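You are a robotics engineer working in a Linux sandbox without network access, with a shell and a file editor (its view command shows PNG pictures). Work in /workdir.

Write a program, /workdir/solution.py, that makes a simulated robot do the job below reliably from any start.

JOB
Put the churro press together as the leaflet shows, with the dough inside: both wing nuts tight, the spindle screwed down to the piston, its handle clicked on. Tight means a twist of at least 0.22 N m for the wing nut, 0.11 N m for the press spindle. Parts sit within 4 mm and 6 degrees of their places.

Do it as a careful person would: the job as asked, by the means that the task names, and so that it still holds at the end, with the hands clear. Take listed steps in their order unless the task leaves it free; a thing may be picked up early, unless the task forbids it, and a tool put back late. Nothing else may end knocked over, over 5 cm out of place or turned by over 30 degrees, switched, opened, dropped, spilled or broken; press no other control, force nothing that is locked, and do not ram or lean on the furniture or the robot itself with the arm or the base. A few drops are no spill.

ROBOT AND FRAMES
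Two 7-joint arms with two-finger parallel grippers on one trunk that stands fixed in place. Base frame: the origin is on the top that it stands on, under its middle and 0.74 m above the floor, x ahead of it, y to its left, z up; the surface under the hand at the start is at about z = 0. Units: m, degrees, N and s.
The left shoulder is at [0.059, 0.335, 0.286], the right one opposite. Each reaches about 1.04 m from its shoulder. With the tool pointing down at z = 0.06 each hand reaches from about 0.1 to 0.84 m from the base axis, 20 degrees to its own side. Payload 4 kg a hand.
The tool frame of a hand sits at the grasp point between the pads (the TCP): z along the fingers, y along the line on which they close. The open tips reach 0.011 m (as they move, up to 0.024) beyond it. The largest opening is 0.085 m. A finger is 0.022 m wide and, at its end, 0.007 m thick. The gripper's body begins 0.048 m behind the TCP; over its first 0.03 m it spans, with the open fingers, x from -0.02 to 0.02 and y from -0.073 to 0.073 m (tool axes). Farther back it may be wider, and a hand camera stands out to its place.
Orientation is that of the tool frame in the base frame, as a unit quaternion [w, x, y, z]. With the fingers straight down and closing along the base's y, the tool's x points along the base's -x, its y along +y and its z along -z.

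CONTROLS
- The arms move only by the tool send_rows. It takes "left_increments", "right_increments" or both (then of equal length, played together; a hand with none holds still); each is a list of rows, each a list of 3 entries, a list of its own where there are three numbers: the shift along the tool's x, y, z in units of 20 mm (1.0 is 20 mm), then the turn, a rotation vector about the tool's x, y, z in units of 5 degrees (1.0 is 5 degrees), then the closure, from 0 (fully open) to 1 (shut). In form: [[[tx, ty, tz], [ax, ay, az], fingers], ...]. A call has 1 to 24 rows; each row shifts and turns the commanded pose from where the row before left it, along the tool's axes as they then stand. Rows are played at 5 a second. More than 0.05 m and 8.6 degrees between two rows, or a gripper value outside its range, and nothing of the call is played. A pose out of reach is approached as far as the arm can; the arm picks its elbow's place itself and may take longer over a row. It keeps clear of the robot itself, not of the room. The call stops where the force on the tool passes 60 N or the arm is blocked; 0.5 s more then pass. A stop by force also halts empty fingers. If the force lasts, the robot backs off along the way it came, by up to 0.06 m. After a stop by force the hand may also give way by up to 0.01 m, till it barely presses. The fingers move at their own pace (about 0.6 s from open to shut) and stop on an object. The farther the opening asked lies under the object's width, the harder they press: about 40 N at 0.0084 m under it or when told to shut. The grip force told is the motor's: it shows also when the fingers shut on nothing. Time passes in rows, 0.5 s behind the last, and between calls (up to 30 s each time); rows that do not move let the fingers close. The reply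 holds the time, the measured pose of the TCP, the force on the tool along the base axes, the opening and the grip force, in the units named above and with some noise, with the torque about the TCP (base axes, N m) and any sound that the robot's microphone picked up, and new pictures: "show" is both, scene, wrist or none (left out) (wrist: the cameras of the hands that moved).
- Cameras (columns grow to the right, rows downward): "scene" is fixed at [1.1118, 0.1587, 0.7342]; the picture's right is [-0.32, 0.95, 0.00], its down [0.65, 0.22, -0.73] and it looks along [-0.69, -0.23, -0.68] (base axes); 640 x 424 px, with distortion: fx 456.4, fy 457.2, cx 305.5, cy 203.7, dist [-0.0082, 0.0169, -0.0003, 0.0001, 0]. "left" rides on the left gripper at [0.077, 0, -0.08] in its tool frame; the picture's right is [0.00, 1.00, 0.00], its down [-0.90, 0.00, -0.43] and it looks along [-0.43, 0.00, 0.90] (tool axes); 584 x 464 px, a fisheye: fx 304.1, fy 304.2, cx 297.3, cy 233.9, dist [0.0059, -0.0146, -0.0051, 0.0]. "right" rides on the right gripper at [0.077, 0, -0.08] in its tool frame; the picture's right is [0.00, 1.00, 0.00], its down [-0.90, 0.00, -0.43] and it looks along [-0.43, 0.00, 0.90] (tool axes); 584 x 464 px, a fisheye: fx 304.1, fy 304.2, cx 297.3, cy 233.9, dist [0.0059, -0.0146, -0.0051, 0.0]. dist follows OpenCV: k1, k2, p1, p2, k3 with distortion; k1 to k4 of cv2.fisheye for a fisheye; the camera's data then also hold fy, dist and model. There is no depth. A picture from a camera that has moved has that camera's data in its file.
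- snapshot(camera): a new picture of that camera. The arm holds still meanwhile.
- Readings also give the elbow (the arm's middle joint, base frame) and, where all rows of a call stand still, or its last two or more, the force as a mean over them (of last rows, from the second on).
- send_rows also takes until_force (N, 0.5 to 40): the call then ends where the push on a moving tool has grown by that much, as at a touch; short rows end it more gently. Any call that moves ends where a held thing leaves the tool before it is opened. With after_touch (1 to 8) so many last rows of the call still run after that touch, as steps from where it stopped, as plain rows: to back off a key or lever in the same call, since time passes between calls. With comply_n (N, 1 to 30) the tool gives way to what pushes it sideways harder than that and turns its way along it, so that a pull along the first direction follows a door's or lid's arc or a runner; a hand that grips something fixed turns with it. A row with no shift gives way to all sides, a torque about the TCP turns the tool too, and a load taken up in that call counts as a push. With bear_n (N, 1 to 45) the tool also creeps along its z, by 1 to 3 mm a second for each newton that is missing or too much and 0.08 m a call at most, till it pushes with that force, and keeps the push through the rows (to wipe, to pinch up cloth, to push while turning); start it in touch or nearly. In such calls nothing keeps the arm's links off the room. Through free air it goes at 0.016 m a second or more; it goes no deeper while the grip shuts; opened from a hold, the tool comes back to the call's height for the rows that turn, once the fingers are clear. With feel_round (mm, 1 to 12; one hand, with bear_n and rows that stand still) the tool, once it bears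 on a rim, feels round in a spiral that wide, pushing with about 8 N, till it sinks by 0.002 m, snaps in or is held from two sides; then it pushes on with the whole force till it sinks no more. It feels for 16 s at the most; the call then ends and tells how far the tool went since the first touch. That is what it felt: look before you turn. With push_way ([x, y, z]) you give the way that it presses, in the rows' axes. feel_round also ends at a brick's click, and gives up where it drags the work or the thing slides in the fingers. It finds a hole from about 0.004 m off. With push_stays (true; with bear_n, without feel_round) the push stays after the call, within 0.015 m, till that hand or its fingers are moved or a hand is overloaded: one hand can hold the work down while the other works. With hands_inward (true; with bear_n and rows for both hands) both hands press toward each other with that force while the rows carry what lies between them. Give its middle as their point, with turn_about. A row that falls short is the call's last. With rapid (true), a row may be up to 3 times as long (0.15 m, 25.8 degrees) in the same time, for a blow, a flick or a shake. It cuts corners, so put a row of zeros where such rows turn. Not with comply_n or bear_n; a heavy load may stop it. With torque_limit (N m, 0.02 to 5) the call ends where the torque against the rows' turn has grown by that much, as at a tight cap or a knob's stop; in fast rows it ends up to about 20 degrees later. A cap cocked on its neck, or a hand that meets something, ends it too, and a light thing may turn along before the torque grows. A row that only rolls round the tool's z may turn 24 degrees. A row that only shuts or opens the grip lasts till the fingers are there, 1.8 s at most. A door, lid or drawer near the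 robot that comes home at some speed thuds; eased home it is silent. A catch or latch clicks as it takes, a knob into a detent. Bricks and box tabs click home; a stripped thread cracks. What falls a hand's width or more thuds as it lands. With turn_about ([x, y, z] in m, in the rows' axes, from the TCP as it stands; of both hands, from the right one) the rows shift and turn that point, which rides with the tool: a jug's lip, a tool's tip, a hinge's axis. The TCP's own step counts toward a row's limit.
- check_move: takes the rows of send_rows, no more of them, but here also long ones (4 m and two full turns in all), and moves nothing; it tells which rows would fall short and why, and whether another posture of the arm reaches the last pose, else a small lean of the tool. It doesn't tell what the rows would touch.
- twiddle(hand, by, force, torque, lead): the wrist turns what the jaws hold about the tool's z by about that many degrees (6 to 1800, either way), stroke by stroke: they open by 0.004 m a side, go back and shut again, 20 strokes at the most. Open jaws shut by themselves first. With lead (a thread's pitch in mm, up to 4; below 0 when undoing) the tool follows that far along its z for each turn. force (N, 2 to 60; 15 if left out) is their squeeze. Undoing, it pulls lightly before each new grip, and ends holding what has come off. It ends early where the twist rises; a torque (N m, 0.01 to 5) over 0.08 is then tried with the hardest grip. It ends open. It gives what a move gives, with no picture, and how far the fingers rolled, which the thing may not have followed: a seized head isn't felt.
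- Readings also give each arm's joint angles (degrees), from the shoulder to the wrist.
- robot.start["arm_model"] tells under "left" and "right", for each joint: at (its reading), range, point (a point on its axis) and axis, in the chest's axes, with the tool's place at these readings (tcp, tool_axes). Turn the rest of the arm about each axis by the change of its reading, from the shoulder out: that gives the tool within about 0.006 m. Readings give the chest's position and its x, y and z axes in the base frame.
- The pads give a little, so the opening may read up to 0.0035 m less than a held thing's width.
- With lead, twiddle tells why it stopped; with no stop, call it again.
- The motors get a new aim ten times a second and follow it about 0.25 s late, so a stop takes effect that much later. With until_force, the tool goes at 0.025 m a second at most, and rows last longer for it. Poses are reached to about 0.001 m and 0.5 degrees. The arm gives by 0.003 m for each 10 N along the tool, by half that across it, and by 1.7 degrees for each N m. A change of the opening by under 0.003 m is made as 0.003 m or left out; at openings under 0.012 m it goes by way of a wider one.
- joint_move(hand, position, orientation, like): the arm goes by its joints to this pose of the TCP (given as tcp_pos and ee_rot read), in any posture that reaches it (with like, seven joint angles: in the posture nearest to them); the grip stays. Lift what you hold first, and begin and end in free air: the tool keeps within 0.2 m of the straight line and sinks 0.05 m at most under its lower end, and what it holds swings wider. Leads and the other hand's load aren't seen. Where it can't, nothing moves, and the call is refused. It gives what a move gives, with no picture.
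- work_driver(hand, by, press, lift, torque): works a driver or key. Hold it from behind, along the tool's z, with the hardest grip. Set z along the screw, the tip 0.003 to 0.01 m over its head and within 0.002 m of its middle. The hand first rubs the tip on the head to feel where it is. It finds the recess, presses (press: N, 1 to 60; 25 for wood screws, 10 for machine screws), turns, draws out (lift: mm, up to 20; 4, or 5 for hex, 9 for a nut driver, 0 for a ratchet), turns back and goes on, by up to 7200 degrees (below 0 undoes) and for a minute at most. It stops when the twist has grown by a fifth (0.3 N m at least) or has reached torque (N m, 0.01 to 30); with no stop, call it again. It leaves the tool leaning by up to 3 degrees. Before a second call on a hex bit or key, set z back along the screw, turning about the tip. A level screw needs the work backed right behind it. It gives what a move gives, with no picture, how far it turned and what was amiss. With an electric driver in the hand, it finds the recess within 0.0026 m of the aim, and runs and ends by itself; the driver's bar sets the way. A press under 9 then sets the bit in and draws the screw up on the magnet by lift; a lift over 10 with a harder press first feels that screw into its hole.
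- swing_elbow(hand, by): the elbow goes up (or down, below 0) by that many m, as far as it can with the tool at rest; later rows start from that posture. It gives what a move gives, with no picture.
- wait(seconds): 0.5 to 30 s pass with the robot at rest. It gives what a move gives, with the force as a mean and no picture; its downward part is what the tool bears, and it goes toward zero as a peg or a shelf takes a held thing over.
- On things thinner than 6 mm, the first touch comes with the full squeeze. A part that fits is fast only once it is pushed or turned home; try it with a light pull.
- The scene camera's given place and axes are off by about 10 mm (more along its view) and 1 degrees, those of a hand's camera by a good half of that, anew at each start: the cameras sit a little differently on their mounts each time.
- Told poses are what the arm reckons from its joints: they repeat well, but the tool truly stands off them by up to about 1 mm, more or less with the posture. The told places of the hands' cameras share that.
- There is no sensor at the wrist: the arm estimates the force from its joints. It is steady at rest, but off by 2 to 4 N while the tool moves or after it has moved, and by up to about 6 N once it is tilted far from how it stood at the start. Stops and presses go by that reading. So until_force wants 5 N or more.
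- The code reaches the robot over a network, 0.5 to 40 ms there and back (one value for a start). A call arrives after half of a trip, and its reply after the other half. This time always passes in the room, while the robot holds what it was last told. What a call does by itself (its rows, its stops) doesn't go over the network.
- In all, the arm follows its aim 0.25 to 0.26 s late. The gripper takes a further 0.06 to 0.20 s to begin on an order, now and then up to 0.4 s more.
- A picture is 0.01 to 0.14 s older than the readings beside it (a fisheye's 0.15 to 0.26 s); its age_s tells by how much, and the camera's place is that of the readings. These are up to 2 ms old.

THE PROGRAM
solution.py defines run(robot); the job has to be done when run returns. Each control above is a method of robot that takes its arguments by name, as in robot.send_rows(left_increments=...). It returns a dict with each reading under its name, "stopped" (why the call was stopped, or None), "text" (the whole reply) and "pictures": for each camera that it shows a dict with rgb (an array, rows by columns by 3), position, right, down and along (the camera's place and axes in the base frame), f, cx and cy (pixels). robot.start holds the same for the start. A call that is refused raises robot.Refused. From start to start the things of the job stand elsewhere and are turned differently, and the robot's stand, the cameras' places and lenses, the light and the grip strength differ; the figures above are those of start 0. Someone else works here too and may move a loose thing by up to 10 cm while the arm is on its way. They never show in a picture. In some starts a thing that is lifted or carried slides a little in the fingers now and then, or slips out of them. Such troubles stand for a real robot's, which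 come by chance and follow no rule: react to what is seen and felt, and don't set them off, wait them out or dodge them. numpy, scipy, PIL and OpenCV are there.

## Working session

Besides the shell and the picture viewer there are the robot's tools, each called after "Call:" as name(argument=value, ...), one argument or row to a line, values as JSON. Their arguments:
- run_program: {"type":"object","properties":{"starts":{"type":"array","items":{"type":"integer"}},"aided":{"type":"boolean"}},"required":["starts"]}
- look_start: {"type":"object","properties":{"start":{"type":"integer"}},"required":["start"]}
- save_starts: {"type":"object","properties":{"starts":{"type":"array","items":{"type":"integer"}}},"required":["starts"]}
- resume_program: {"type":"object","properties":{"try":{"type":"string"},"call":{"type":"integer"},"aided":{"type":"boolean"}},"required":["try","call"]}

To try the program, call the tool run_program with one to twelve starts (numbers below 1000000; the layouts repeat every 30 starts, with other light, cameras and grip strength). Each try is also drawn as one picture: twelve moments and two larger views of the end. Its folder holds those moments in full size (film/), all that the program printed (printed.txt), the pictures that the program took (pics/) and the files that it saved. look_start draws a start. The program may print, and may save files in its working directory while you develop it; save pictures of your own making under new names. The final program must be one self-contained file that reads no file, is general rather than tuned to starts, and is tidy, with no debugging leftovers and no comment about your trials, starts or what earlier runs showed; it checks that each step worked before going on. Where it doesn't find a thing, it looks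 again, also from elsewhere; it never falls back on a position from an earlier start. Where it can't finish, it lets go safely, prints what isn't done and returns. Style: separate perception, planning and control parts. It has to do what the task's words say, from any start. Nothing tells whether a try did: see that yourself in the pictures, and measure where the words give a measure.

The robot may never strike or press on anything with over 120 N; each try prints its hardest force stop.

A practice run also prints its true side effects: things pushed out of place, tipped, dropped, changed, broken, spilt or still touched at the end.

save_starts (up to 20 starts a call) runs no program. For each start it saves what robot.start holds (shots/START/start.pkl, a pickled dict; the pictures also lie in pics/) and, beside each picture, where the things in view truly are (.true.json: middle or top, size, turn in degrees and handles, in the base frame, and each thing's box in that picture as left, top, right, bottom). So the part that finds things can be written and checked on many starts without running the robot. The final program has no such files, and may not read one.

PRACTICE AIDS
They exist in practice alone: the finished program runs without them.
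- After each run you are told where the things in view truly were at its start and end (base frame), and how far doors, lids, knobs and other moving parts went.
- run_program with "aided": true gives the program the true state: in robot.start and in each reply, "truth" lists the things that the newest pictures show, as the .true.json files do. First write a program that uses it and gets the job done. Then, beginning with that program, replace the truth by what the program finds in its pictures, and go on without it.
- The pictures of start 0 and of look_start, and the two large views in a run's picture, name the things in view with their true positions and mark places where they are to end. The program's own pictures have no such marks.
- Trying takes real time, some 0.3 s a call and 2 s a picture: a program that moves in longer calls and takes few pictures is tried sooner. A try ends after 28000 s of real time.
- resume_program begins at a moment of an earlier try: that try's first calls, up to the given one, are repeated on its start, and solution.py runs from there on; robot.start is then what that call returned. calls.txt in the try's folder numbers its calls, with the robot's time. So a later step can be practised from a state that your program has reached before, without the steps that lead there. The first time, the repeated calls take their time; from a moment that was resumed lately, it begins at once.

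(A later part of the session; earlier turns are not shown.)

Call:
run_program(
  starts=[0,2,4,5,8,10,12,16,20,22,25,27],
  aided=true,
)

```text
start 0: the program ran to its end; ended at 722 s after 426 calls; force stops 0; side effects: none; picture: runs/022_start0/film.png
truly, at the start (base frame, m): churro press stand middle [0.552, -0.056, 0.103], turned 131.0 degrees; star nozzle middle [0.375, -0.191, 0.014], turned 45.0 degrees; press barrel middle [0.187, -0.166, 0.048], turned 45.0 degrees; churro dough plug middle [0.293, -0.272, 0.027], turned 45.0 degrees; press piston middle [0.269, -0.085, 0.028], turned 45.0 degrees; press crossbar middle [0.629, 0.155, 0.011], turned 45.0 degrees; wing nut middle [0.665, 0.071, 0.014], turned 45.0 degrees; wing nut middle [0.735, 0.141, 0.014], turned 45.0 degrees; press spindle middle [0.633, 0.286, 0.04], turned 45.0 degrees; press handle middle [0.559, 0.205, 0.014], turned 45.0 degrees; leaflet middle [0.238, 0.209, 0.133], turned 46.0 degrees; churro press tray middle [0.279, -0.18, 0.006], turned 45.0 degrees; churro press tray middle [0.64, 0.18, 0.013], turned 45.0 degrees
truly, at the end (base frame, m): churro press stand middle [0.552, -0.054, 0.103], turned 132.0 degrees; press barrel middle [0.552, -0.054, 0.111], turned 57.0 degrees; press piston middle [0.553, -0.054, 0.152], turned 87.0 degrees; press crossbar middle [0.551, -0.054, 0.185], turned -48.0 degrees; wing nut middle [0.588, -0.095, 0.202], turned -77.0 degrees; wing nut middle [0.515, -0.013, 0.202], turned -75.0 degrees; press spindle middle [0.551, -0.054, 0.212], turned 71.0 degrees; press handle middle [0.551, -0.054, 0.246], turned -49.0 degrees
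nozzle: done
barrel: done
dough: done
piston: it is not where it was
piston: done
crossbar: done
first wing nut: done
second wing nut: done
spindle: done
handle: done

start 2: the program ran to its end; ended at 120 s after 53 calls; force stops 0; side effects: none; picture: runs/022_start2/film.png
truly, at the start (base frame, m): churro press stand middle [0.472, -0.028, 0.103], turned 45.0 degrees; star nozzle middle [0.375, -0.191, 0.014], turned 45.0 degrees; press barrel middle [0.187, -0.166, 0.048], turned 45.0 degrees; churro dough plug middle [0.293, -0.272, 0.027], turned 45.0 degrees; press piston middle [0.269, -0.085, 0.028], turned 45.0 degrees; press crossbar middle [0.613, 0.155, 0.011], turned 44.0 degrees; wing nut middle [0.646, 0.07, 0.014], turned 44.0 degrees; wing nut middle [0.718, 0.139, 0.014], turned 44.0 degrees; press spindle middle [0.619, 0.286, 0.04], turned 44.0 degrees; press handle middle [0.543, 0.206, 0.014], turned 44.0 degrees; churro press tray middle [0.624, 0.18, 0.013], turned 44.0 degrees; churro press tray middle [0.279, -0.18, 0.006], turned 45.0 degrees; leaflet middle [0.223, 0.207, 0.133], turned 40.0 degrees
truly, at the end (base frame, m): churro press stand middle [0.472, -0.028, 0.103], turned 45.0 degrees; star nozzle middle [0.473, -0.034, 0.076], turned -124.0 degrees; press barrel middle [0.187, -0.166, 0.048], turned 45.0 degrees; churro dough plug middle [0.293, -0.272, 0.027], turned 45.0 degrees; press piston middle [0.269, -0.085, 0.028], turned 45.0 degrees; press crossbar middle [0.613, 0.155, 0.011], turned 44.0 degrees; wing nut middle [0.646, 0.07, 0.014], turned 44.0 degrees; wing nut middle [0.718, 0.139, 0.014], turned 44.0 degrees; press spindle middle [0.619, 0.286, 0.04], turned 44.0 degrees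; press handle middle [0.543, 0.206, 0.014], turned 44.0 degrees
nozzle: it slipped out of the fingers
Giving up: the nozzle is nowhere to be seen. Not done: nozzle, barrel, dough, piston, crossbar, first wing nut, second wing nut, spindle, handle

start 4: the program ran to its end; ended at 700 s after 420 calls; force stops 0; side effects: none; picture: runs/022_start4/film.png
truly, at the start (base frame, m): churro press stand middle [0.517, -0.053, 0.103], turned 146.0 degrees; star nozzle middle [0.375, -0.191, 0.014], turned 45.0 degrees; press barrel middle [0.187, -0.166, 0.048], turned 45.0 degrees; churro dough plug middle [0.293, -0.272, 0.027], turned 45.0 degrees; press piston middle [0.269, -0.085, 0.028], turned 45.0 degrees; press crossbar middle [0.63, 0.156, 0.011], turned 41.0 degrees; wing nut middle [0.659, 0.069, 0.014], turned 41.0 degrees; wing nut middle [0.734, 0.135, 0.014], turned 41.0 degrees; press spindle middle [0.642, 0.286, 0.04], turned 41.0 degrees; press handle middle [0.563, 0.21, 0.014], turned 41.0 degrees; leaflet middle [0.226, 0.211, 0.133], turned 46.0 degrees; churro press tray middle [0.279, -0.18, 0.006], turned 45.0 degrees; churro press tray middle [0.642, 0.18, 0.013], turned 41.0 degrees
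truly, at the end (base frame, m): churro press stand middle [0.516, -0.053, 0.103], turned 145.0 degrees; press barrel middle [0.516, -0.052, 0.111], turned 85.0 degrees; press piston middle [0.516, -0.05, 0.152], turned 40.0 degrees; press crossbar middle [0.516, -0.052, 0.185], turned -35.0 degrees; wing nut middle [0.561, -0.084, 0.202], turned -57.0 degrees; wing nut middle [0.471, -0.021, 0.202], turned -89.0 degrees; press spindle middle [0.516, -0.052, 0.212], turned 67.0 degrees; press handle middle [0.623, 0.163, 0.014], turned 42.0 degrees
nozzle: done
barrel: done
dough: done
piston: done
crossbar: done
first wing nut: done
second wing nut: done
spindle: done
handle: it is not where it was
handle: it is not where it was
handle: it is not where it was
handle: it is not where it was
handle: it is not where it was
Giving up: the handle could not be fitted. Not done: handle

start 5: the program ran to its end; ended at 678 s after 416 calls; force stops 0; side effects: none; picture: runs/022_start5/film.png
truly, at the start (base frame, m): churro press stand middle [0.46, 0.0, 0.103], turned 45.0 degrees; star nozzle middle [0.375, -0.191, 0.014], turned 45.0 degrees; press barrel middle [0.187, -0.166, 0.048], turned 45.0 degrees; churro dough plug middle [0.293, -0.272, 0.027], turned 45.0 degrees; press piston middle [0.269, -0.085, 0.028], turned 45.0 degrees; press crossbar middle [0.63, 0.17, 0.011], turned 39.0 degrees; wing nut middle [0.655, 0.081, 0.014], turned 39.0 degrees; wing nut middle [0.734, 0.144, 0.014], turned 39.0 degrees; press spindle middle [0.648, 0.299, 0.04], turned 39.0 degrees; press handle middle [0.565, 0.227, 0.014], turned 39.0 degrees; leaflet middle [0.254, 0.25, 0.133], turned 51.0 degrees; churro press tray middle [0.279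, -0.18, 0.006], turned 45.0 degrees; churro press tray middle [0.643, 0.193, 0.013], turned 39.0 degrees
truly, at the end (base frame, m): churro press stand middle [0.46, 0.0, 0.103], turned 45.0 degrees; press barrel middle [0.46, -0.001, 0.111], turned 75.0 degrees; press piston middle [0.461, -0.002, 0.152], turned 134.0 degrees; press crossbar middle [0.461, -0.001, 0.185], turned 45.0 degrees; wing nut middle [0.499, 0.039, 0.202], turned -80.0 degrees; wing nut middle [0.421, -0.039, 0.202], turned -11.0 degrees; press spindle middle [0.461, -0.001, 0.212], turned 38.0 degrees; press handle middle [0.461, -0.001, 0.246], turned 45.0 degrees; leaflet middle [0.254, 0.25, 0.133], turned 51.0 degrees
truly, parts that move: salad spinner basket turns from 0 (shut) to 360 (open) degrees: -0 at the start, -0 to -0 on the way, -0 at the end
nozzle: done
barrel: done
dough: done
piston: done
crossbar: done
first wing nut: done
second wing nut: done
spindle: done
handle: done

start 8: the program ran to its end; ended at 667 s after 408 calls; force stops 0; side effects: none; picture: runs/022_start8/film.png
truly, at the start (base frame, m): churro press stand middle [0.464, 0.072, 0.103], turned 55.0 degrees; star nozzle middle [0.615, -0.05, 0.014], turned 135.0 degrees; press barrel middle [0.59, -0.237, 0.048], turned 135.0 degrees; churro dough plug middle [0.696, -0.131, 0.027], turned 135.0 degrees; press piston middle [0.509, -0.156, 0.028], turned 135.0 degrees; press crossbar middle [0.294, 0.234, 0.011], turned 133.0 degrees; wing nut middle [0.38, 0.265, 0.014], turned 133.0 degrees; wing nut middle [0.312, 0.339, 0.014], turned 133.0 degrees; press spindle middle [0.163, 0.243, 0.04], turned 133.0 degrees; press handle middle [0.241, 0.165, 0.014], turned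 133.0 degrees; leaflet middle [0.278, -0.256, 0.133], turned 138.0 degrees; churro press tray middle [0.269, 0.245, 0.013], turned 133.0 degrees; churro press tray middle [0.605, -0.145, 0.006], turned 135.0 degrees
truly, at the end (base frame, m): churro press stand middle [0.464, 0.072, 0.103], turned 55.0 degrees; star nozzle middle [0.463, 0.072, 0.073], turned 145.0 degrees; press barrel middle [0.463, 0.072, 0.111], turned 160.0 degrees; churro dough plug middle [0.464, 0.073, 0.106], turned 130.0 degrees; press piston middle [0.463, 0.072, 0.152], turned 130.0 degrees; press crossbar middle [0.464, 0.072, 0.185], turned 55.0 degrees; wing nut middle [0.496, 0.117, 0.202], turned 27.0 degrees; wing nut middle [0.432, 0.027, 0.202], turned 30.0 degrees; press spindle middle [0.464, 0.072, 0.212], turned 143.0 degrees; press handle middle [0.464, 0.072, 0.246], turned 55.0 degrees; burger press plunger middle [-0.021, 0.643, 0.302], slid to -0.0 (shut 0.0, open 0.085); leaflet middle [0.278, -0.256, 0.133], turned 138.0 degrees
truly, parts that move: burger press plunger slides from 0 (shut) to 85 (open) mm: -0 at the start, -0 to -0 on the way, -0 at the end
nozzle: done
barrel: done
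dough: done
piston: done
crossbar: done
first wing nut: it is not where it was
first wing nut: done
second wing nut: done
spindle: done
handle: it is not where it was
handle: done

start 10: the program ran to its end; ended at 735 s after 469 calls; force stops 0; side effects: none; picture: runs/022_start10/film.png
truly, at the start (base frame, m): churro press stand middle [0.47, 0.01, 0.103], turned 45.0 degrees; star nozzle middle [0.375, -0.191, 0.014], turned 45.0 degrees; press barrel middle [0.187, -0.166, 0.048], turned 45.0 degrees; churro dough plug middle [0.293, -0.272, 0.027], turned 45.0 degrees; press piston middle [0.269, -0.085, 0.028], turned 45.0 degrees; press crossbar middle [0.655, 0.148, 0.011], turned 38.0 degrees; wing nut middle [0.679, 0.06, 0.014], turned 38.0 degrees; wing nut middle [0.758, 0.121, 0.014], turned 38.0 degrees; press spindle middle [0.674, 0.278, 0.04], turned 38.0 degrees; press handle middle [0.59, 0.206, 0.014], turned 38.0 degrees; leaflet middle [0.298, 0.294, 0.133], turned 47.0 degrees; churro press tray middle [0.279, -0.18, 0.006], turned 45.0 degrees; churro press tray middle [0.668, 0.172, 0.013], turned 38.0 degrees
truly, at the end (base frame, m): churro press stand middle [0.471, 0.011, 0.103], turned 45.0 degrees; press barrel middle [0.472, 0.01, 0.111], turned 74.0 degrees; press piston middle [0.473, 0.01, 0.152], turned 45.0 degrees; press crossbar middle [0.471, 0.01, 0.185], turned 45.0 degrees; wing nut middle [0.51, 0.049, 0.202], turned -124.0 degrees; wing nut middle [0.432, -0.028, 0.202], turned 26.0 degrees; press spindle middle [0.471, 0.01, 0.212], turned -11.0 degrees; press handle middle [0.471, 0.01, 0.246], turned 45.0 degrees; leaflet middle [0.298, 0.294, 0.133], turned 47.0 degrees
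truly, parts that move: salad spinner basket turns from 0 (shut) to 360 (open) degrees: -0 at the start, -0 to -0 on the way, -0 at the end
nozzle: done
barrel: done
dough: done
piston: done
crossbar: done
first wing nut: it is not where it was
first wing nut: done
second wing nut: done
spindle: done
handle: done

start 12: the program ran to its end; ended at 663 s after 398 calls; force stops 0; side effects: none; picture: runs/022_start12/film.png
truly, at the start (base frame, m): churro press stand middle [0.488, -0.041, 0.103], turned 39.0 degrees; star nozzle middle [0.375, -0.191, 0.014], turned 45.0 degrees; press barrel middle [0.187, -0.166, 0.048], turned 45.0 degrees; churro dough plug middle [0.293, -0.272, 0.027], turned 45.0 degrees; press piston middle [0.269, -0.085, 0.028], turned 45.0 degrees; press crossbar middle [0.625, 0.155, 0.011], turned 47.0 degrees; wing nut middle [0.664, 0.072, 0.014], turned 47.0 degrees; wing nut middle [0.732, 0.145, 0.014], turned 47.0 degrees; press spindle middle [0.624, 0.286, 0.04], turned 47.0 degrees; press handle middle [0.553, 0.202, 0.014], turned 47.0 degrees; churro press tray middle [0.635, 0.18, 0.013], turned 47.0 degrees; leaflet middle [0.215, 0.204, 0.133], turned 49.0 degrees; churro press tray middle [0.279, -0.18, 0.006], turned 45.0 degrees
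truly, at the end (base frame, m): churro press stand middle [0.488, -0.04, 0.103], turned 40.0 degrees; press barrel middle [0.489, -0.04, 0.111], turned 70.0 degrees; press piston middle [0.49, -0.041, 0.152], turned 56.0 degrees; press crossbar middle [0.488, -0.04, 0.185], turned 41.0 degrees; wing nut middle [0.53, -0.004, 0.202], turned -75.0 degrees; wing nut middle [0.447, -0.075, 0.202], turned -18.0 degrees; press spindle middle [0.488, -0.04, 0.212], turned 58.0 degrees; press handle middle [0.553, 0.202, 0.014], turned 47.0 degrees
nozzle: done
barrel: done
dough: done
piston: done
crossbar: done
first wing nut: done
second wing nut: done
spindle: done
handle: it is not where it was
handle: it is not where it was
handle: it is not where it was
handle: it is not where it was
handle: it is not where it was
Giving up: the handle could not be fitted. Not done: handle

start 16: the program ran to its end; ended at 721 s after 442 calls; force stops 0; side effects: none; picture: runs/022_start16/film.png
truly, at the start (base frame, m): churro press stand middle [0.492, -0.024, 0.103], turned 52.0 degrees; star nozzle middle [0.375, -0.191, 0.014], turned 45.0 degrees; press barrel middle [0.187, -0.166, 0.048], turned 45.0 degrees; churro dough plug middle [0.293, -0.272, 0.027], turned 45.0 degrees; press piston middle [0.269, -0.085, 0.028], turned 45.0 degrees; press crossbar middle [0.659, 0.136, 0.011], turned 43.0 degrees; wing nut middle [0.692, 0.05, 0.014], turned 43.0 degrees; wing nut middle [0.765, 0.119, 0.014], turned 43.0 degrees; press spindle middle [0.666, 0.267, 0.04], turned 43.0 degrees; press handle middle [0.59, 0.188, 0.014], turned 43.0 degrees; leaflet middle [0.289, 0.285, 0.133], turned 42.0 degrees; churro press tray middle [0.67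, 0.16, 0.013], turned 43.0 degrees; churro press tray middle [0.279, -0.18, 0.006], turned 45.0 degrees
truly, at the end (base frame, m): churro press stand middle [0.49, -0.023, 0.103], turned 52.0 degrees; press barrel middle [0.489, -0.022, 0.111], turned 37.0 degrees; press piston middle [0.488, -0.022, 0.152], turned 38.0 degrees; press crossbar middle [0.489, -0.023, 0.185], turned -128.0 degrees; wing nut middle [0.524, 0.021, 0.202], turned -128.0 degrees; wing nut middle [0.456, -0.066, 0.202], turned -14.0 degrees; press spindle middle [0.489, -0.023, 0.212], turned 51.0 degrees; press handle middle [0.589, 0.188, 0.014], turned 43.0 degrees; leaflet middle [0.289, 0.285, 0.133], turned 42.0 degrees
nozzle: done
barrel: done
dough: done
piston: done
crossbar: the stand is not where it was
crossbar: done
first wing nut: done
second wing nut: done
spindle: done
handle: it is not where it was
handle: it is not where it was
handle: it is not where it was
handle: it is not where it was
handle: it is not where it was
Giving up: the handle could not be fitted. Not done: handle

start 20: the program ran to its end; ended at 738 s after 419 calls; force stops 0; side effects: none; picture: runs/022_start20/film.png
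truly, at the start (base frame, m): churro press stand middle [0.602, -0.081, 0.103], turned -82.0 degrees; star nozzle middle [0.6, -0.27, 0.014], turned 90.0 degrees; press barrel middle [0.45, -0.385, 0.048], turned 90.0 degrees; churro dough plug middle [0.6, -0.385, 0.027], turned 90.0 degrees; press piston middle [0.45, -0.27, 0.028], turned 90.0 degrees; press crossbar middle [0.563, 0.153, 0.011], turned 88.0 degrees; wing nut middle [0.647, 0.115, 0.014], turned 88.0 degrees; wing nut middle [0.65, 0.215, 0.014], turned 88.0 degrees; press spindle middle [0.476, 0.25, 0.04], turned 88.0 degrees; press handle middle [0.477, 0.14, 0.014], turned 88.0 degrees; churro press tray middle [0.525, -0.33, 0.006], turned 90.0 degrees; churro press tray middle [0.554, 0.178, 0.013], turned 88.0 degrees; leaflet middle [0.205, -0.036, 0.133], turned 86.0 degrees
truly, at the end (base frame, m): churro press stand middle [0.601, -0.081, 0.103], turned -82.0 degrees; press barrel middle [0.601, -0.08, 0.111], turned 112.0 degrees; press piston middle [0.602, -0.079, 0.152], turned 112.0 degrees; press crossbar middle [0.602, -0.082, 0.185], turned 98.0 degrees; wing nut middle [0.609, -0.135, 0.202], turned 131.0 degrees; wing nut middle [0.594, -0.026, 0.202], turned 105.0 degrees; press spindle middle [0.602, -0.082, 0.212], turned 111.0 degrees; press handle middle [0.602, -0.082, 0.246], turned 98.0 degrees; salad spinner lid middle [0.355, 0.705, 0.255], turned to -0.0 degrees (shut 0.0, open 105.0); salad spinner crank middle [0.35, 0.759, 0.306], turned to -0.0 degrees (shut 0.0, open 360.0); salad spinner basket middle [0.35, 0.705, 0.169], turned to -0.0 degrees (shut 0.0, open 360.0); salad spinner middle [0.341, 0.705, 0.187], turned 90.0 degrees; small glass middle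 [0.12, 0.65, 0.17], turned 90.0 degrees; measuring jug middle [0.133, 0.736, 0.195], turned 110.0 degrees; burger press plunger middle [0.64, 0.67, 0.302], slid to -0.0 (shut 0.0, open 0.085)
truly, parts that move: salad spinner basket turns from 0 (shut) to 360 (open) degrees: -0 at the start, -0 to -0 on the way, -0 at the end; burger press plunger slides from 0 (shut) to 85 (open) mm: -0 at the start, -0 to -0 on the way, -0 at the end; salad spinner lid turns from 0 (shut) to 105 (open) degrees: -0 at the start, -0 to -0 on the way, -0 at the end; salad spinner crank turns from 0 (shut) to 360 (open) degrees: -0 at the start, -0 to -0 on the way, -0 at the end
nozzle: done
barrel: done
dough: done
piston: done
crossbar: done
first wing nut: done
second wing nut: done
spindle: done
handle: done

start 22: the program ran to its end; ended at 701 s after 414 calls; force stops 0; side effects: none; picture: runs/022_start22/film.png
truly, at the start (base frame, m): churro press stand middle [0.424, -0.035, 0.103], turned 45.0 degrees; star nozzle middle [0.339, -0.226, 0.014], turned 45.0 degrees; press barrel middle [0.152, -0.202, 0.048], turned 45.0 degrees; churro dough plug middle [0.258, -0.308, 0.027], turned 45.0 degrees; press piston middle [0.233, -0.12, 0.028], turned 45.0 degrees; press crossbar middle [0.588, 0.132, 0.011], turned 40.0 degrees; wing nut middle [0.615, 0.044, 0.014], turned 40.0 degrees; wing nut middle [0.692, 0.108, 0.014], turned 40.0 degrees; press spindle middle [0.603, 0.262, 0.04], turned 40.0 degrees; press handle middle [0.522, 0.188, 0.014], turned 40.0 degrees; leaflet middle [0.221, 0.216, 0.133], turned 52.0 degrees; churro press tray middle [0.6, 0.156, 0.013], turned 40.0 degrees; churro press tray middle [0.244, -0.216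, 0.006], turned 45.0 degrees
truly, at the end (base frame, m): churro press stand middle [0.424, -0.035, 0.103], turned 45.0 degrees; press barrel middle [0.425, -0.035, 0.111], turned 29.0 degrees; press piston middle [0.425, -0.036, 0.152], turned 45.0 degrees; press crossbar middle [0.425, -0.036, 0.185], turned -135.0 degrees; wing nut middle [0.463, 0.003, 0.202], turned -61.0 degrees; wing nut middle [0.385, -0.074, 0.202], turned -72.0 degrees; press spindle middle [0.425, -0.036, 0.212], turned 54.0 degrees; press handle middle [0.425, -0.036, 0.246], turned 44.0 degrees
nozzle: done
barrel: done
dough: done
piston: done
crossbar: done
first wing nut: done
second wing nut: done
spindle: done
handle: done

start 25: the program ran to its end; ended at 812 s after 463 calls; force stops 0; side effects: none; picture: runs/022_start25/film.png
truly, at the start (base frame, m): churro press stand middle [0.493, -0.032, 0.103], turned -146.0 degrees; star nozzle middle [0.375, -0.191, 0.014], turned 45.0 degrees; press barrel middle [0.187, -0.166, 0.048], turned 45.0 degrees; churro dough plug middle [0.293, -0.272, 0.027], turned 45.0 degrees; press piston middle [0.269, -0.085, 0.028], turned 45.0 degrees; press crossbar middle [0.632, 0.155, 0.011], turned 43.0 degrees; wing nut middle [0.665, 0.069, 0.014], turned 43.0 degrees; wing nut middle [0.738, 0.137, 0.014], turned 43.0 degrees; press spindle middle [0.64, 0.285, 0.04], turned 43.0 degrees; press handle middle [0.563, 0.207, 0.014], turned 43.0 degrees; churro press tray middle [0.279, -0.18, 0.006], turned 45.0 degrees; leaflet middle [0.28, 0.269, 0.133], turned 40.0 degrees; churro press tray middle [0.644, 0.179, 0.013], turned 43.0 degrees
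truly, at the end (base frame, m): churro press stand middle [0.493, -0.029, 0.103], turned -144.0 degrees; press barrel middle [0.493, -0.029, 0.111], turned 65.0 degrees; press piston middle [0.493, -0.029, 0.152], turned 51.0 degrees; press crossbar middle [0.492, -0.028, 0.185], turned 36.0 degrees; wing nut middle [0.537, 0.003, 0.202], turned -68.0 degrees; wing nut middle [0.448, -0.061, 0.202], turned -24.0 degrees; press spindle middle [0.492, -0.028, 0.212], turned 49.0 degrees; press handle middle [0.492, -0.028, 0.246], turned 36.0 degrees; leaflet middle [0.28, 0.269, 0.133], turned 40.0 degrees
nozzle: done
barrel: done
dough: done
piston: done
crossbar: it slipped out of the fingers
crossbar: done
first wing nut: done
second wing nut: done
spindle: done
handle: it does not go in
handle: done

start 27: the program ran to its end; ended at 690 s after 420 calls; force stops 0; side effects: none; picture: runs/022_start27/film.png
truly, at the start (base frame, m): churro press stand middle [0.522, -0.078, 0.103], turned -127.0 degrees; star nozzle middle [0.375, -0.191, 0.014], turned 45.0 degrees; press barrel middle [0.187, -0.166, 0.048], turned 45.0 degrees; churro dough plug middle [0.293, -0.272, 0.027], turned 45.0 degrees; press piston middle [0.269, -0.085, 0.028], turned 45.0 degrees; press crossbar middle [0.648, 0.122, 0.011], turned 41.0 degrees; wing nut middle [0.677, 0.035, 0.014], turned 41.0 degrees; wing nut middle [0.752, 0.101, 0.014], turned 41.0 degrees; press spindle middle [0.66, 0.252, 0.04], turned 41.0 degrees; press handle middle [0.58, 0.176, 0.014], turned 41.0 degrees; leaflet middle [0.232, 0.226, 0.133], turned 40.0 degrees; churro press tray middle [0.279, -0.18, 0.006], turned 45.0 degrees; churro press tray middle [0.66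, 0.146, 0.013], turned 41.0 degrees
truly, at the end (base frame, m): churro press stand middle [0.521, -0.077, 0.103], turned -127.0 degrees; press barrel middle [0.521, -0.077, 0.111], turned 82.0 degrees; press piston middle [0.521, -0.077, 0.152], turned -38.0 degrees; press crossbar middle [0.519, -0.077, 0.185], turned -127.0 degrees; wing nut middle [0.554, -0.033, 0.202], turned -125.0 degrees; wing nut middle [0.487, -0.121, 0.202], turned -23.0 degrees; press spindle middle [0.519, -0.077, 0.212], turned 49.0 degrees; press handle middle [0.58, 0.176, 0.014], turned 41.0 degrees; leaflet middle [0.232, 0.226, 0.133], turned 40.0 degrees
nozzle: done
barrel: done
dough: done
piston: done
crossbar: done
first wing nut: it is not where it was
first wing nut: done
second wing nut: done
spindle: done
handle: it is not where it was
handle: it is not where it was
handle: it is not where it was
handle: it is not where it was
handle: it is not where it was
Giving up: the handle could not be fitted. Not done: handle
```

```bash
cd /workdir; tail -qn1 runs/022_*/log.txt; awk '/nozzle: it slipped/{exit} {print}' runs/022_start2/log.txt | tail -n 14 | cut -c1-260; grep -A12 "nozzle: it slipped" runs/022_start2/log.txt | cut -c1-200; echo; grep -B10 -A25 "crossbar: it slipped" runs/022_start25/log.txt | grep -v search | cut -c1-260
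```

```text
real 2116
real 2261
real 1939
real 2064
real 244
real 2070
real 2058
real 2495
real 1964
real 2033
real 2065
real 1947
      fit fit_part.take nozzle q0.92 at[375.2, -193.2, 4.1] h0.0 tilt0.1 moved[-0.7, 0.1, 0.2] err[0.2, -2.2] z0.1 yaw0.0 ttilt0
22 t53 L move.follow.play 3  p[375.5, -193.7, 52.0] y120 J7 -4 J3 -9 e0.52 F[-1.6, -0.8, 0.4] T-0.05 g69.3/0.1  
23 t55 L take.lower.play 5 until_force=8 p[376.0, -193.2, 38.1] y120 J7 -5 J3 -9 e0.52 F[0.0, -0.1, 0.4] T0.04 g69.3/0.1  
24 t56 L grip.set_fingers.play 1  p[375.9, -193.3, 38.0] y120 J7 -5 J3 -9 e0.52 F[0.3, -0.1, 0.5] T0.04 g44.9/40.6  
25 snapshot left take.look
      fit take.see_load nozzle q0.84 at[375.3, -193.1, 4.1] h120.0 tilt0.1 moved[0.0, 0.4, -0.1] err[0.3, -2.1] z0.1 yaw0.0 ttilt0
      fit take.see_load nozzle q0.88 at[375.2, -193.0, 3.9] h120.0 tilt0.4 moved[0.2, 0.5, -0.2] err[0.2, -2.0] z-0.1 yaw0.0 ttilt0
26 t60 L travel.follow.play 17  p[473.4, -29.8, 262.5] y-180 J7 -40 J3 3 e0.63 F[-0.5, 0.0, -1.7] T-0.03 g44.9/40.8  
27 snapshot left look_at_press.look
      fit see_stand.fitted stand q0.86 at[473.1, -30.6, -0.3] h44.3 tilt0.0 moved[-0.1, 0.2, -0.3] err[1.1, -2.6] z-0.3 yaw-0.7 ttilt0
      fit line_up.see_load nozzle q0.85 at[471.8, -31.7, 228.3] h-179.9 tilt0.2 moved[1.2, 1.4, -0.3] err[0.8, -2.7] z0.3 yaw0.0 ttilt0
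      fit line_up.see_load nozzle q0.88 at[471.1, -31.8, 227.7] h-179.9 tilt0.8 moved[1.9, 1.5, -0.8] err[0.3, -2.7] z-0.3 yaw0.0 ttilt0
28 t62 L move.follow.play 3  p[474.6, -28.7, 253.0] y180 J7 -39 J3 3 e0.63 F[-0.4, -0.3, -1.9] T0.06 g44.9/40.5  
29 t63 L move.follow.play 7  p[475.0, -29.2, 159.7] y180 J7 -39 J3 2 e0.61 F[-0.4, -0.8, 2.3] T0.03 g0.0/32.3 stopped in row 4 (left hand): the held thing left the tool; the commanded pose is now the measured one 
>>>> nozzle: it slipped out of the fingers
30 t64 L let_go.set_fingers.play 1  p[474.8, -29.2, 159.4] y180 J7 -39 J3 2 e0.61 F[-0.4, -0.7, 2.2] T0.04 g69.3/0.2  
31 t66 L recover.rise.play 4  p[475.4, -28.7, 210.0] y180 J7 -39 J3 3 e0.62 F[0.0, 0.5, -0.4] T-0.09 g69.3/0.0  
32 t66 L recover.rise.go_by_joints joint_move  p[475.3, -28.8, 209.6] y180 J7 -39 J3 3 e0.62 F[0.1, 0.5, -0.3] T-0.08 g69.3/0.1  
33 t70 L travel.follow.play 12  p[630.0, 186.1, 269.9] y165 J7 1 J3 1 e0.60 F[0.3, 0.3, 2.1] T-0.06 g85.1/0.0  
34 snapshot left look_down.look
      fit survey.search crossbar q0.87 at[613.0, 153.2, 4.1] h43.2 tilt0.0 moved[-0.5, -0.4, 0.1] err[-0.0, -1.8] z0.1 yaw-0.8 ttilt0
      fit survey.search nut q0.73 at[718.9, 136.0, 3.6] h44.8 tilt0.0 moved[0.3, -0.4, -0.4] err[0.9, -3.0] z-0.4 yaw0.8 ttilt0
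      fit survey.search nut q0.76 at[646.0, 67.3, 3.9] h41.9 tilt0.0 moved[0.9, -0.7, -0.1] err[-0.0, -2.7] z-0.1 yaw-2.1 ttilt0
      fit survey.search spindle q0.76 at[621.3, 283.3, 4.3] h0.0 tilt0.0 moved[3.4, 0.2, 0.3] err[2.3, -2.7] z0.3 yaw0.0 ttilt0
      fit survey.search handle q0.93 at[543.6, 205.6, 3.2] h43.3 tilt0.0 moved[-1.2, -0.2, -0.8] err[0.6, -0.4] z-0.8 yaw-0.7 ttilt0
35 t75 L travel.follow.play 17  p[294.0, -169.6, 270.0] y115 J7 -6 J3 -15 e0.63 F[0.3, -0.2, -0.3] T-0.06 g85.1/0.1  
36 snapshot left look_down.look

101 t157 L travel.follow.play 5  p[632.0, 153.3, 54.9] y-137 J7 -53 J3 11 e0.54 F[-0.4, 2.6, -1.5] T0.11 g53.0/0.1  
102 snapshot left take.look
      fit fit_part.take crossbar q0.99 at[632.5, 152.7, 5.1] h43.1 tilt0.1 moved[-0.1, -0.3, 0.5] err[0.5, -2.3] z1.1 yaw0.1 ttilt0
103 t158 L move.follow.play 3  p[632.8, 153.1, 47.9] y-137 J7 -53 J3 11 e0.53 F[0.9, 2.1, -0.5] T-0.01 g53.0/0.0  
104 t160 L take.lower.play 6 until_force=8 p[632.2, 152.6, 30.7] y-137 J7 -53 J3 11 e0.53 F[1.6, 1.1, -1.5] T0.03 g53.0/0.1  
105 t161 L grip.set_fingers.play 1  p[632.0, 152.7, 30.8] y-137 J7 -53 J3 11 e0.53 F[1.1, 1.0, -1.3] T0.02 g30.0/32.3  
106 snapshot left take.look
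      fit take.see_load crossbar q0.77 at[633.3, 152.3, 5.0] h-136.7 tilt0.3 moved[-0.2, 1.1, -0.1] err[0.3, -1.8] z1.0 yaw0.3 ttilt0
      fit take.see_load crossbar q0.74 at[633.6, 152.0, 5.1] h-136.8 tilt2.2 moved[-0.3, 1.6, 0.0] err[0.4, -1.9] z1.1 yaw0.2 ttilt0
107 t162 L travel.follow.play 15  p[632.7, 152.8, 133.4] y-137 J7 -54 J3 12 e0.57 F[2.7, -0.4, -1.0] T0.1 g0.0/25.7 stopped in row 3 (left hand): the held thing left the tool; the commanded pose is now the measured one 
>>>> crossbar: it slipped out of the fingers
108 t163 L let_go.set_fingers.play 1  p[632.9, 152.7, 133.9] y-137 J7 -54 J3 12 e0.57 F[2.5, -0.3, -0.9] T0.09 g53.4/0.0  
109 t164 L recover.rise.play 4  p[633.1, 153.0, 184.0] y-137 J7 -55 J3 12 e0.58 F[-0.5, 2.4, -1.1] T-0.04 g53.4/0.0  
110 t165 L recover.rise.go_by_joints joint_move  p[632.8, 152.7, 183.6] y-137 J7 -55 J3 12 e0.58 F[-0.5, 2.3, -1.1] T-0.01 g53.4/0.0  
111 t170 L travel.follow.play 21  p[262.8, -181.4, 270.4] y111 J7 -6 J3 -17 e0.63 F[0.8, 1.9, -0.7] T0.23 g85.0/0.0  
112 snapshot left look_down.look
113 t175 L travel.follow.play 17  p[626.6, 188.6, 270.0] y165 J7 1 J3 -0 e0.61 F[1.8, 1.4, -0.6] T0.04 g85.0/0.2  
114 snapshot left look_down.look
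      PLAN crossbar left lean 0 yaw 223 way 180 cost 0.1 at [633. 153.   4.]
115 t180 L travel.follow.play 14  p[632.6, 153.2, 150.4] y-137 J7 -55 J3 11 e0.57 F[1.2, -0.3, -0.7] T0.03 g53.0/0.1  
116 t180 L fit_part.take.raise_elbow swing_elbow  p[632.8, 153.2, 150.7] y-137 J7 -55 J3 11 e0.57 F[1.3, -0.2, -0.8] T0.02 g53.0/0.1  
117 snapshot left take.look
```

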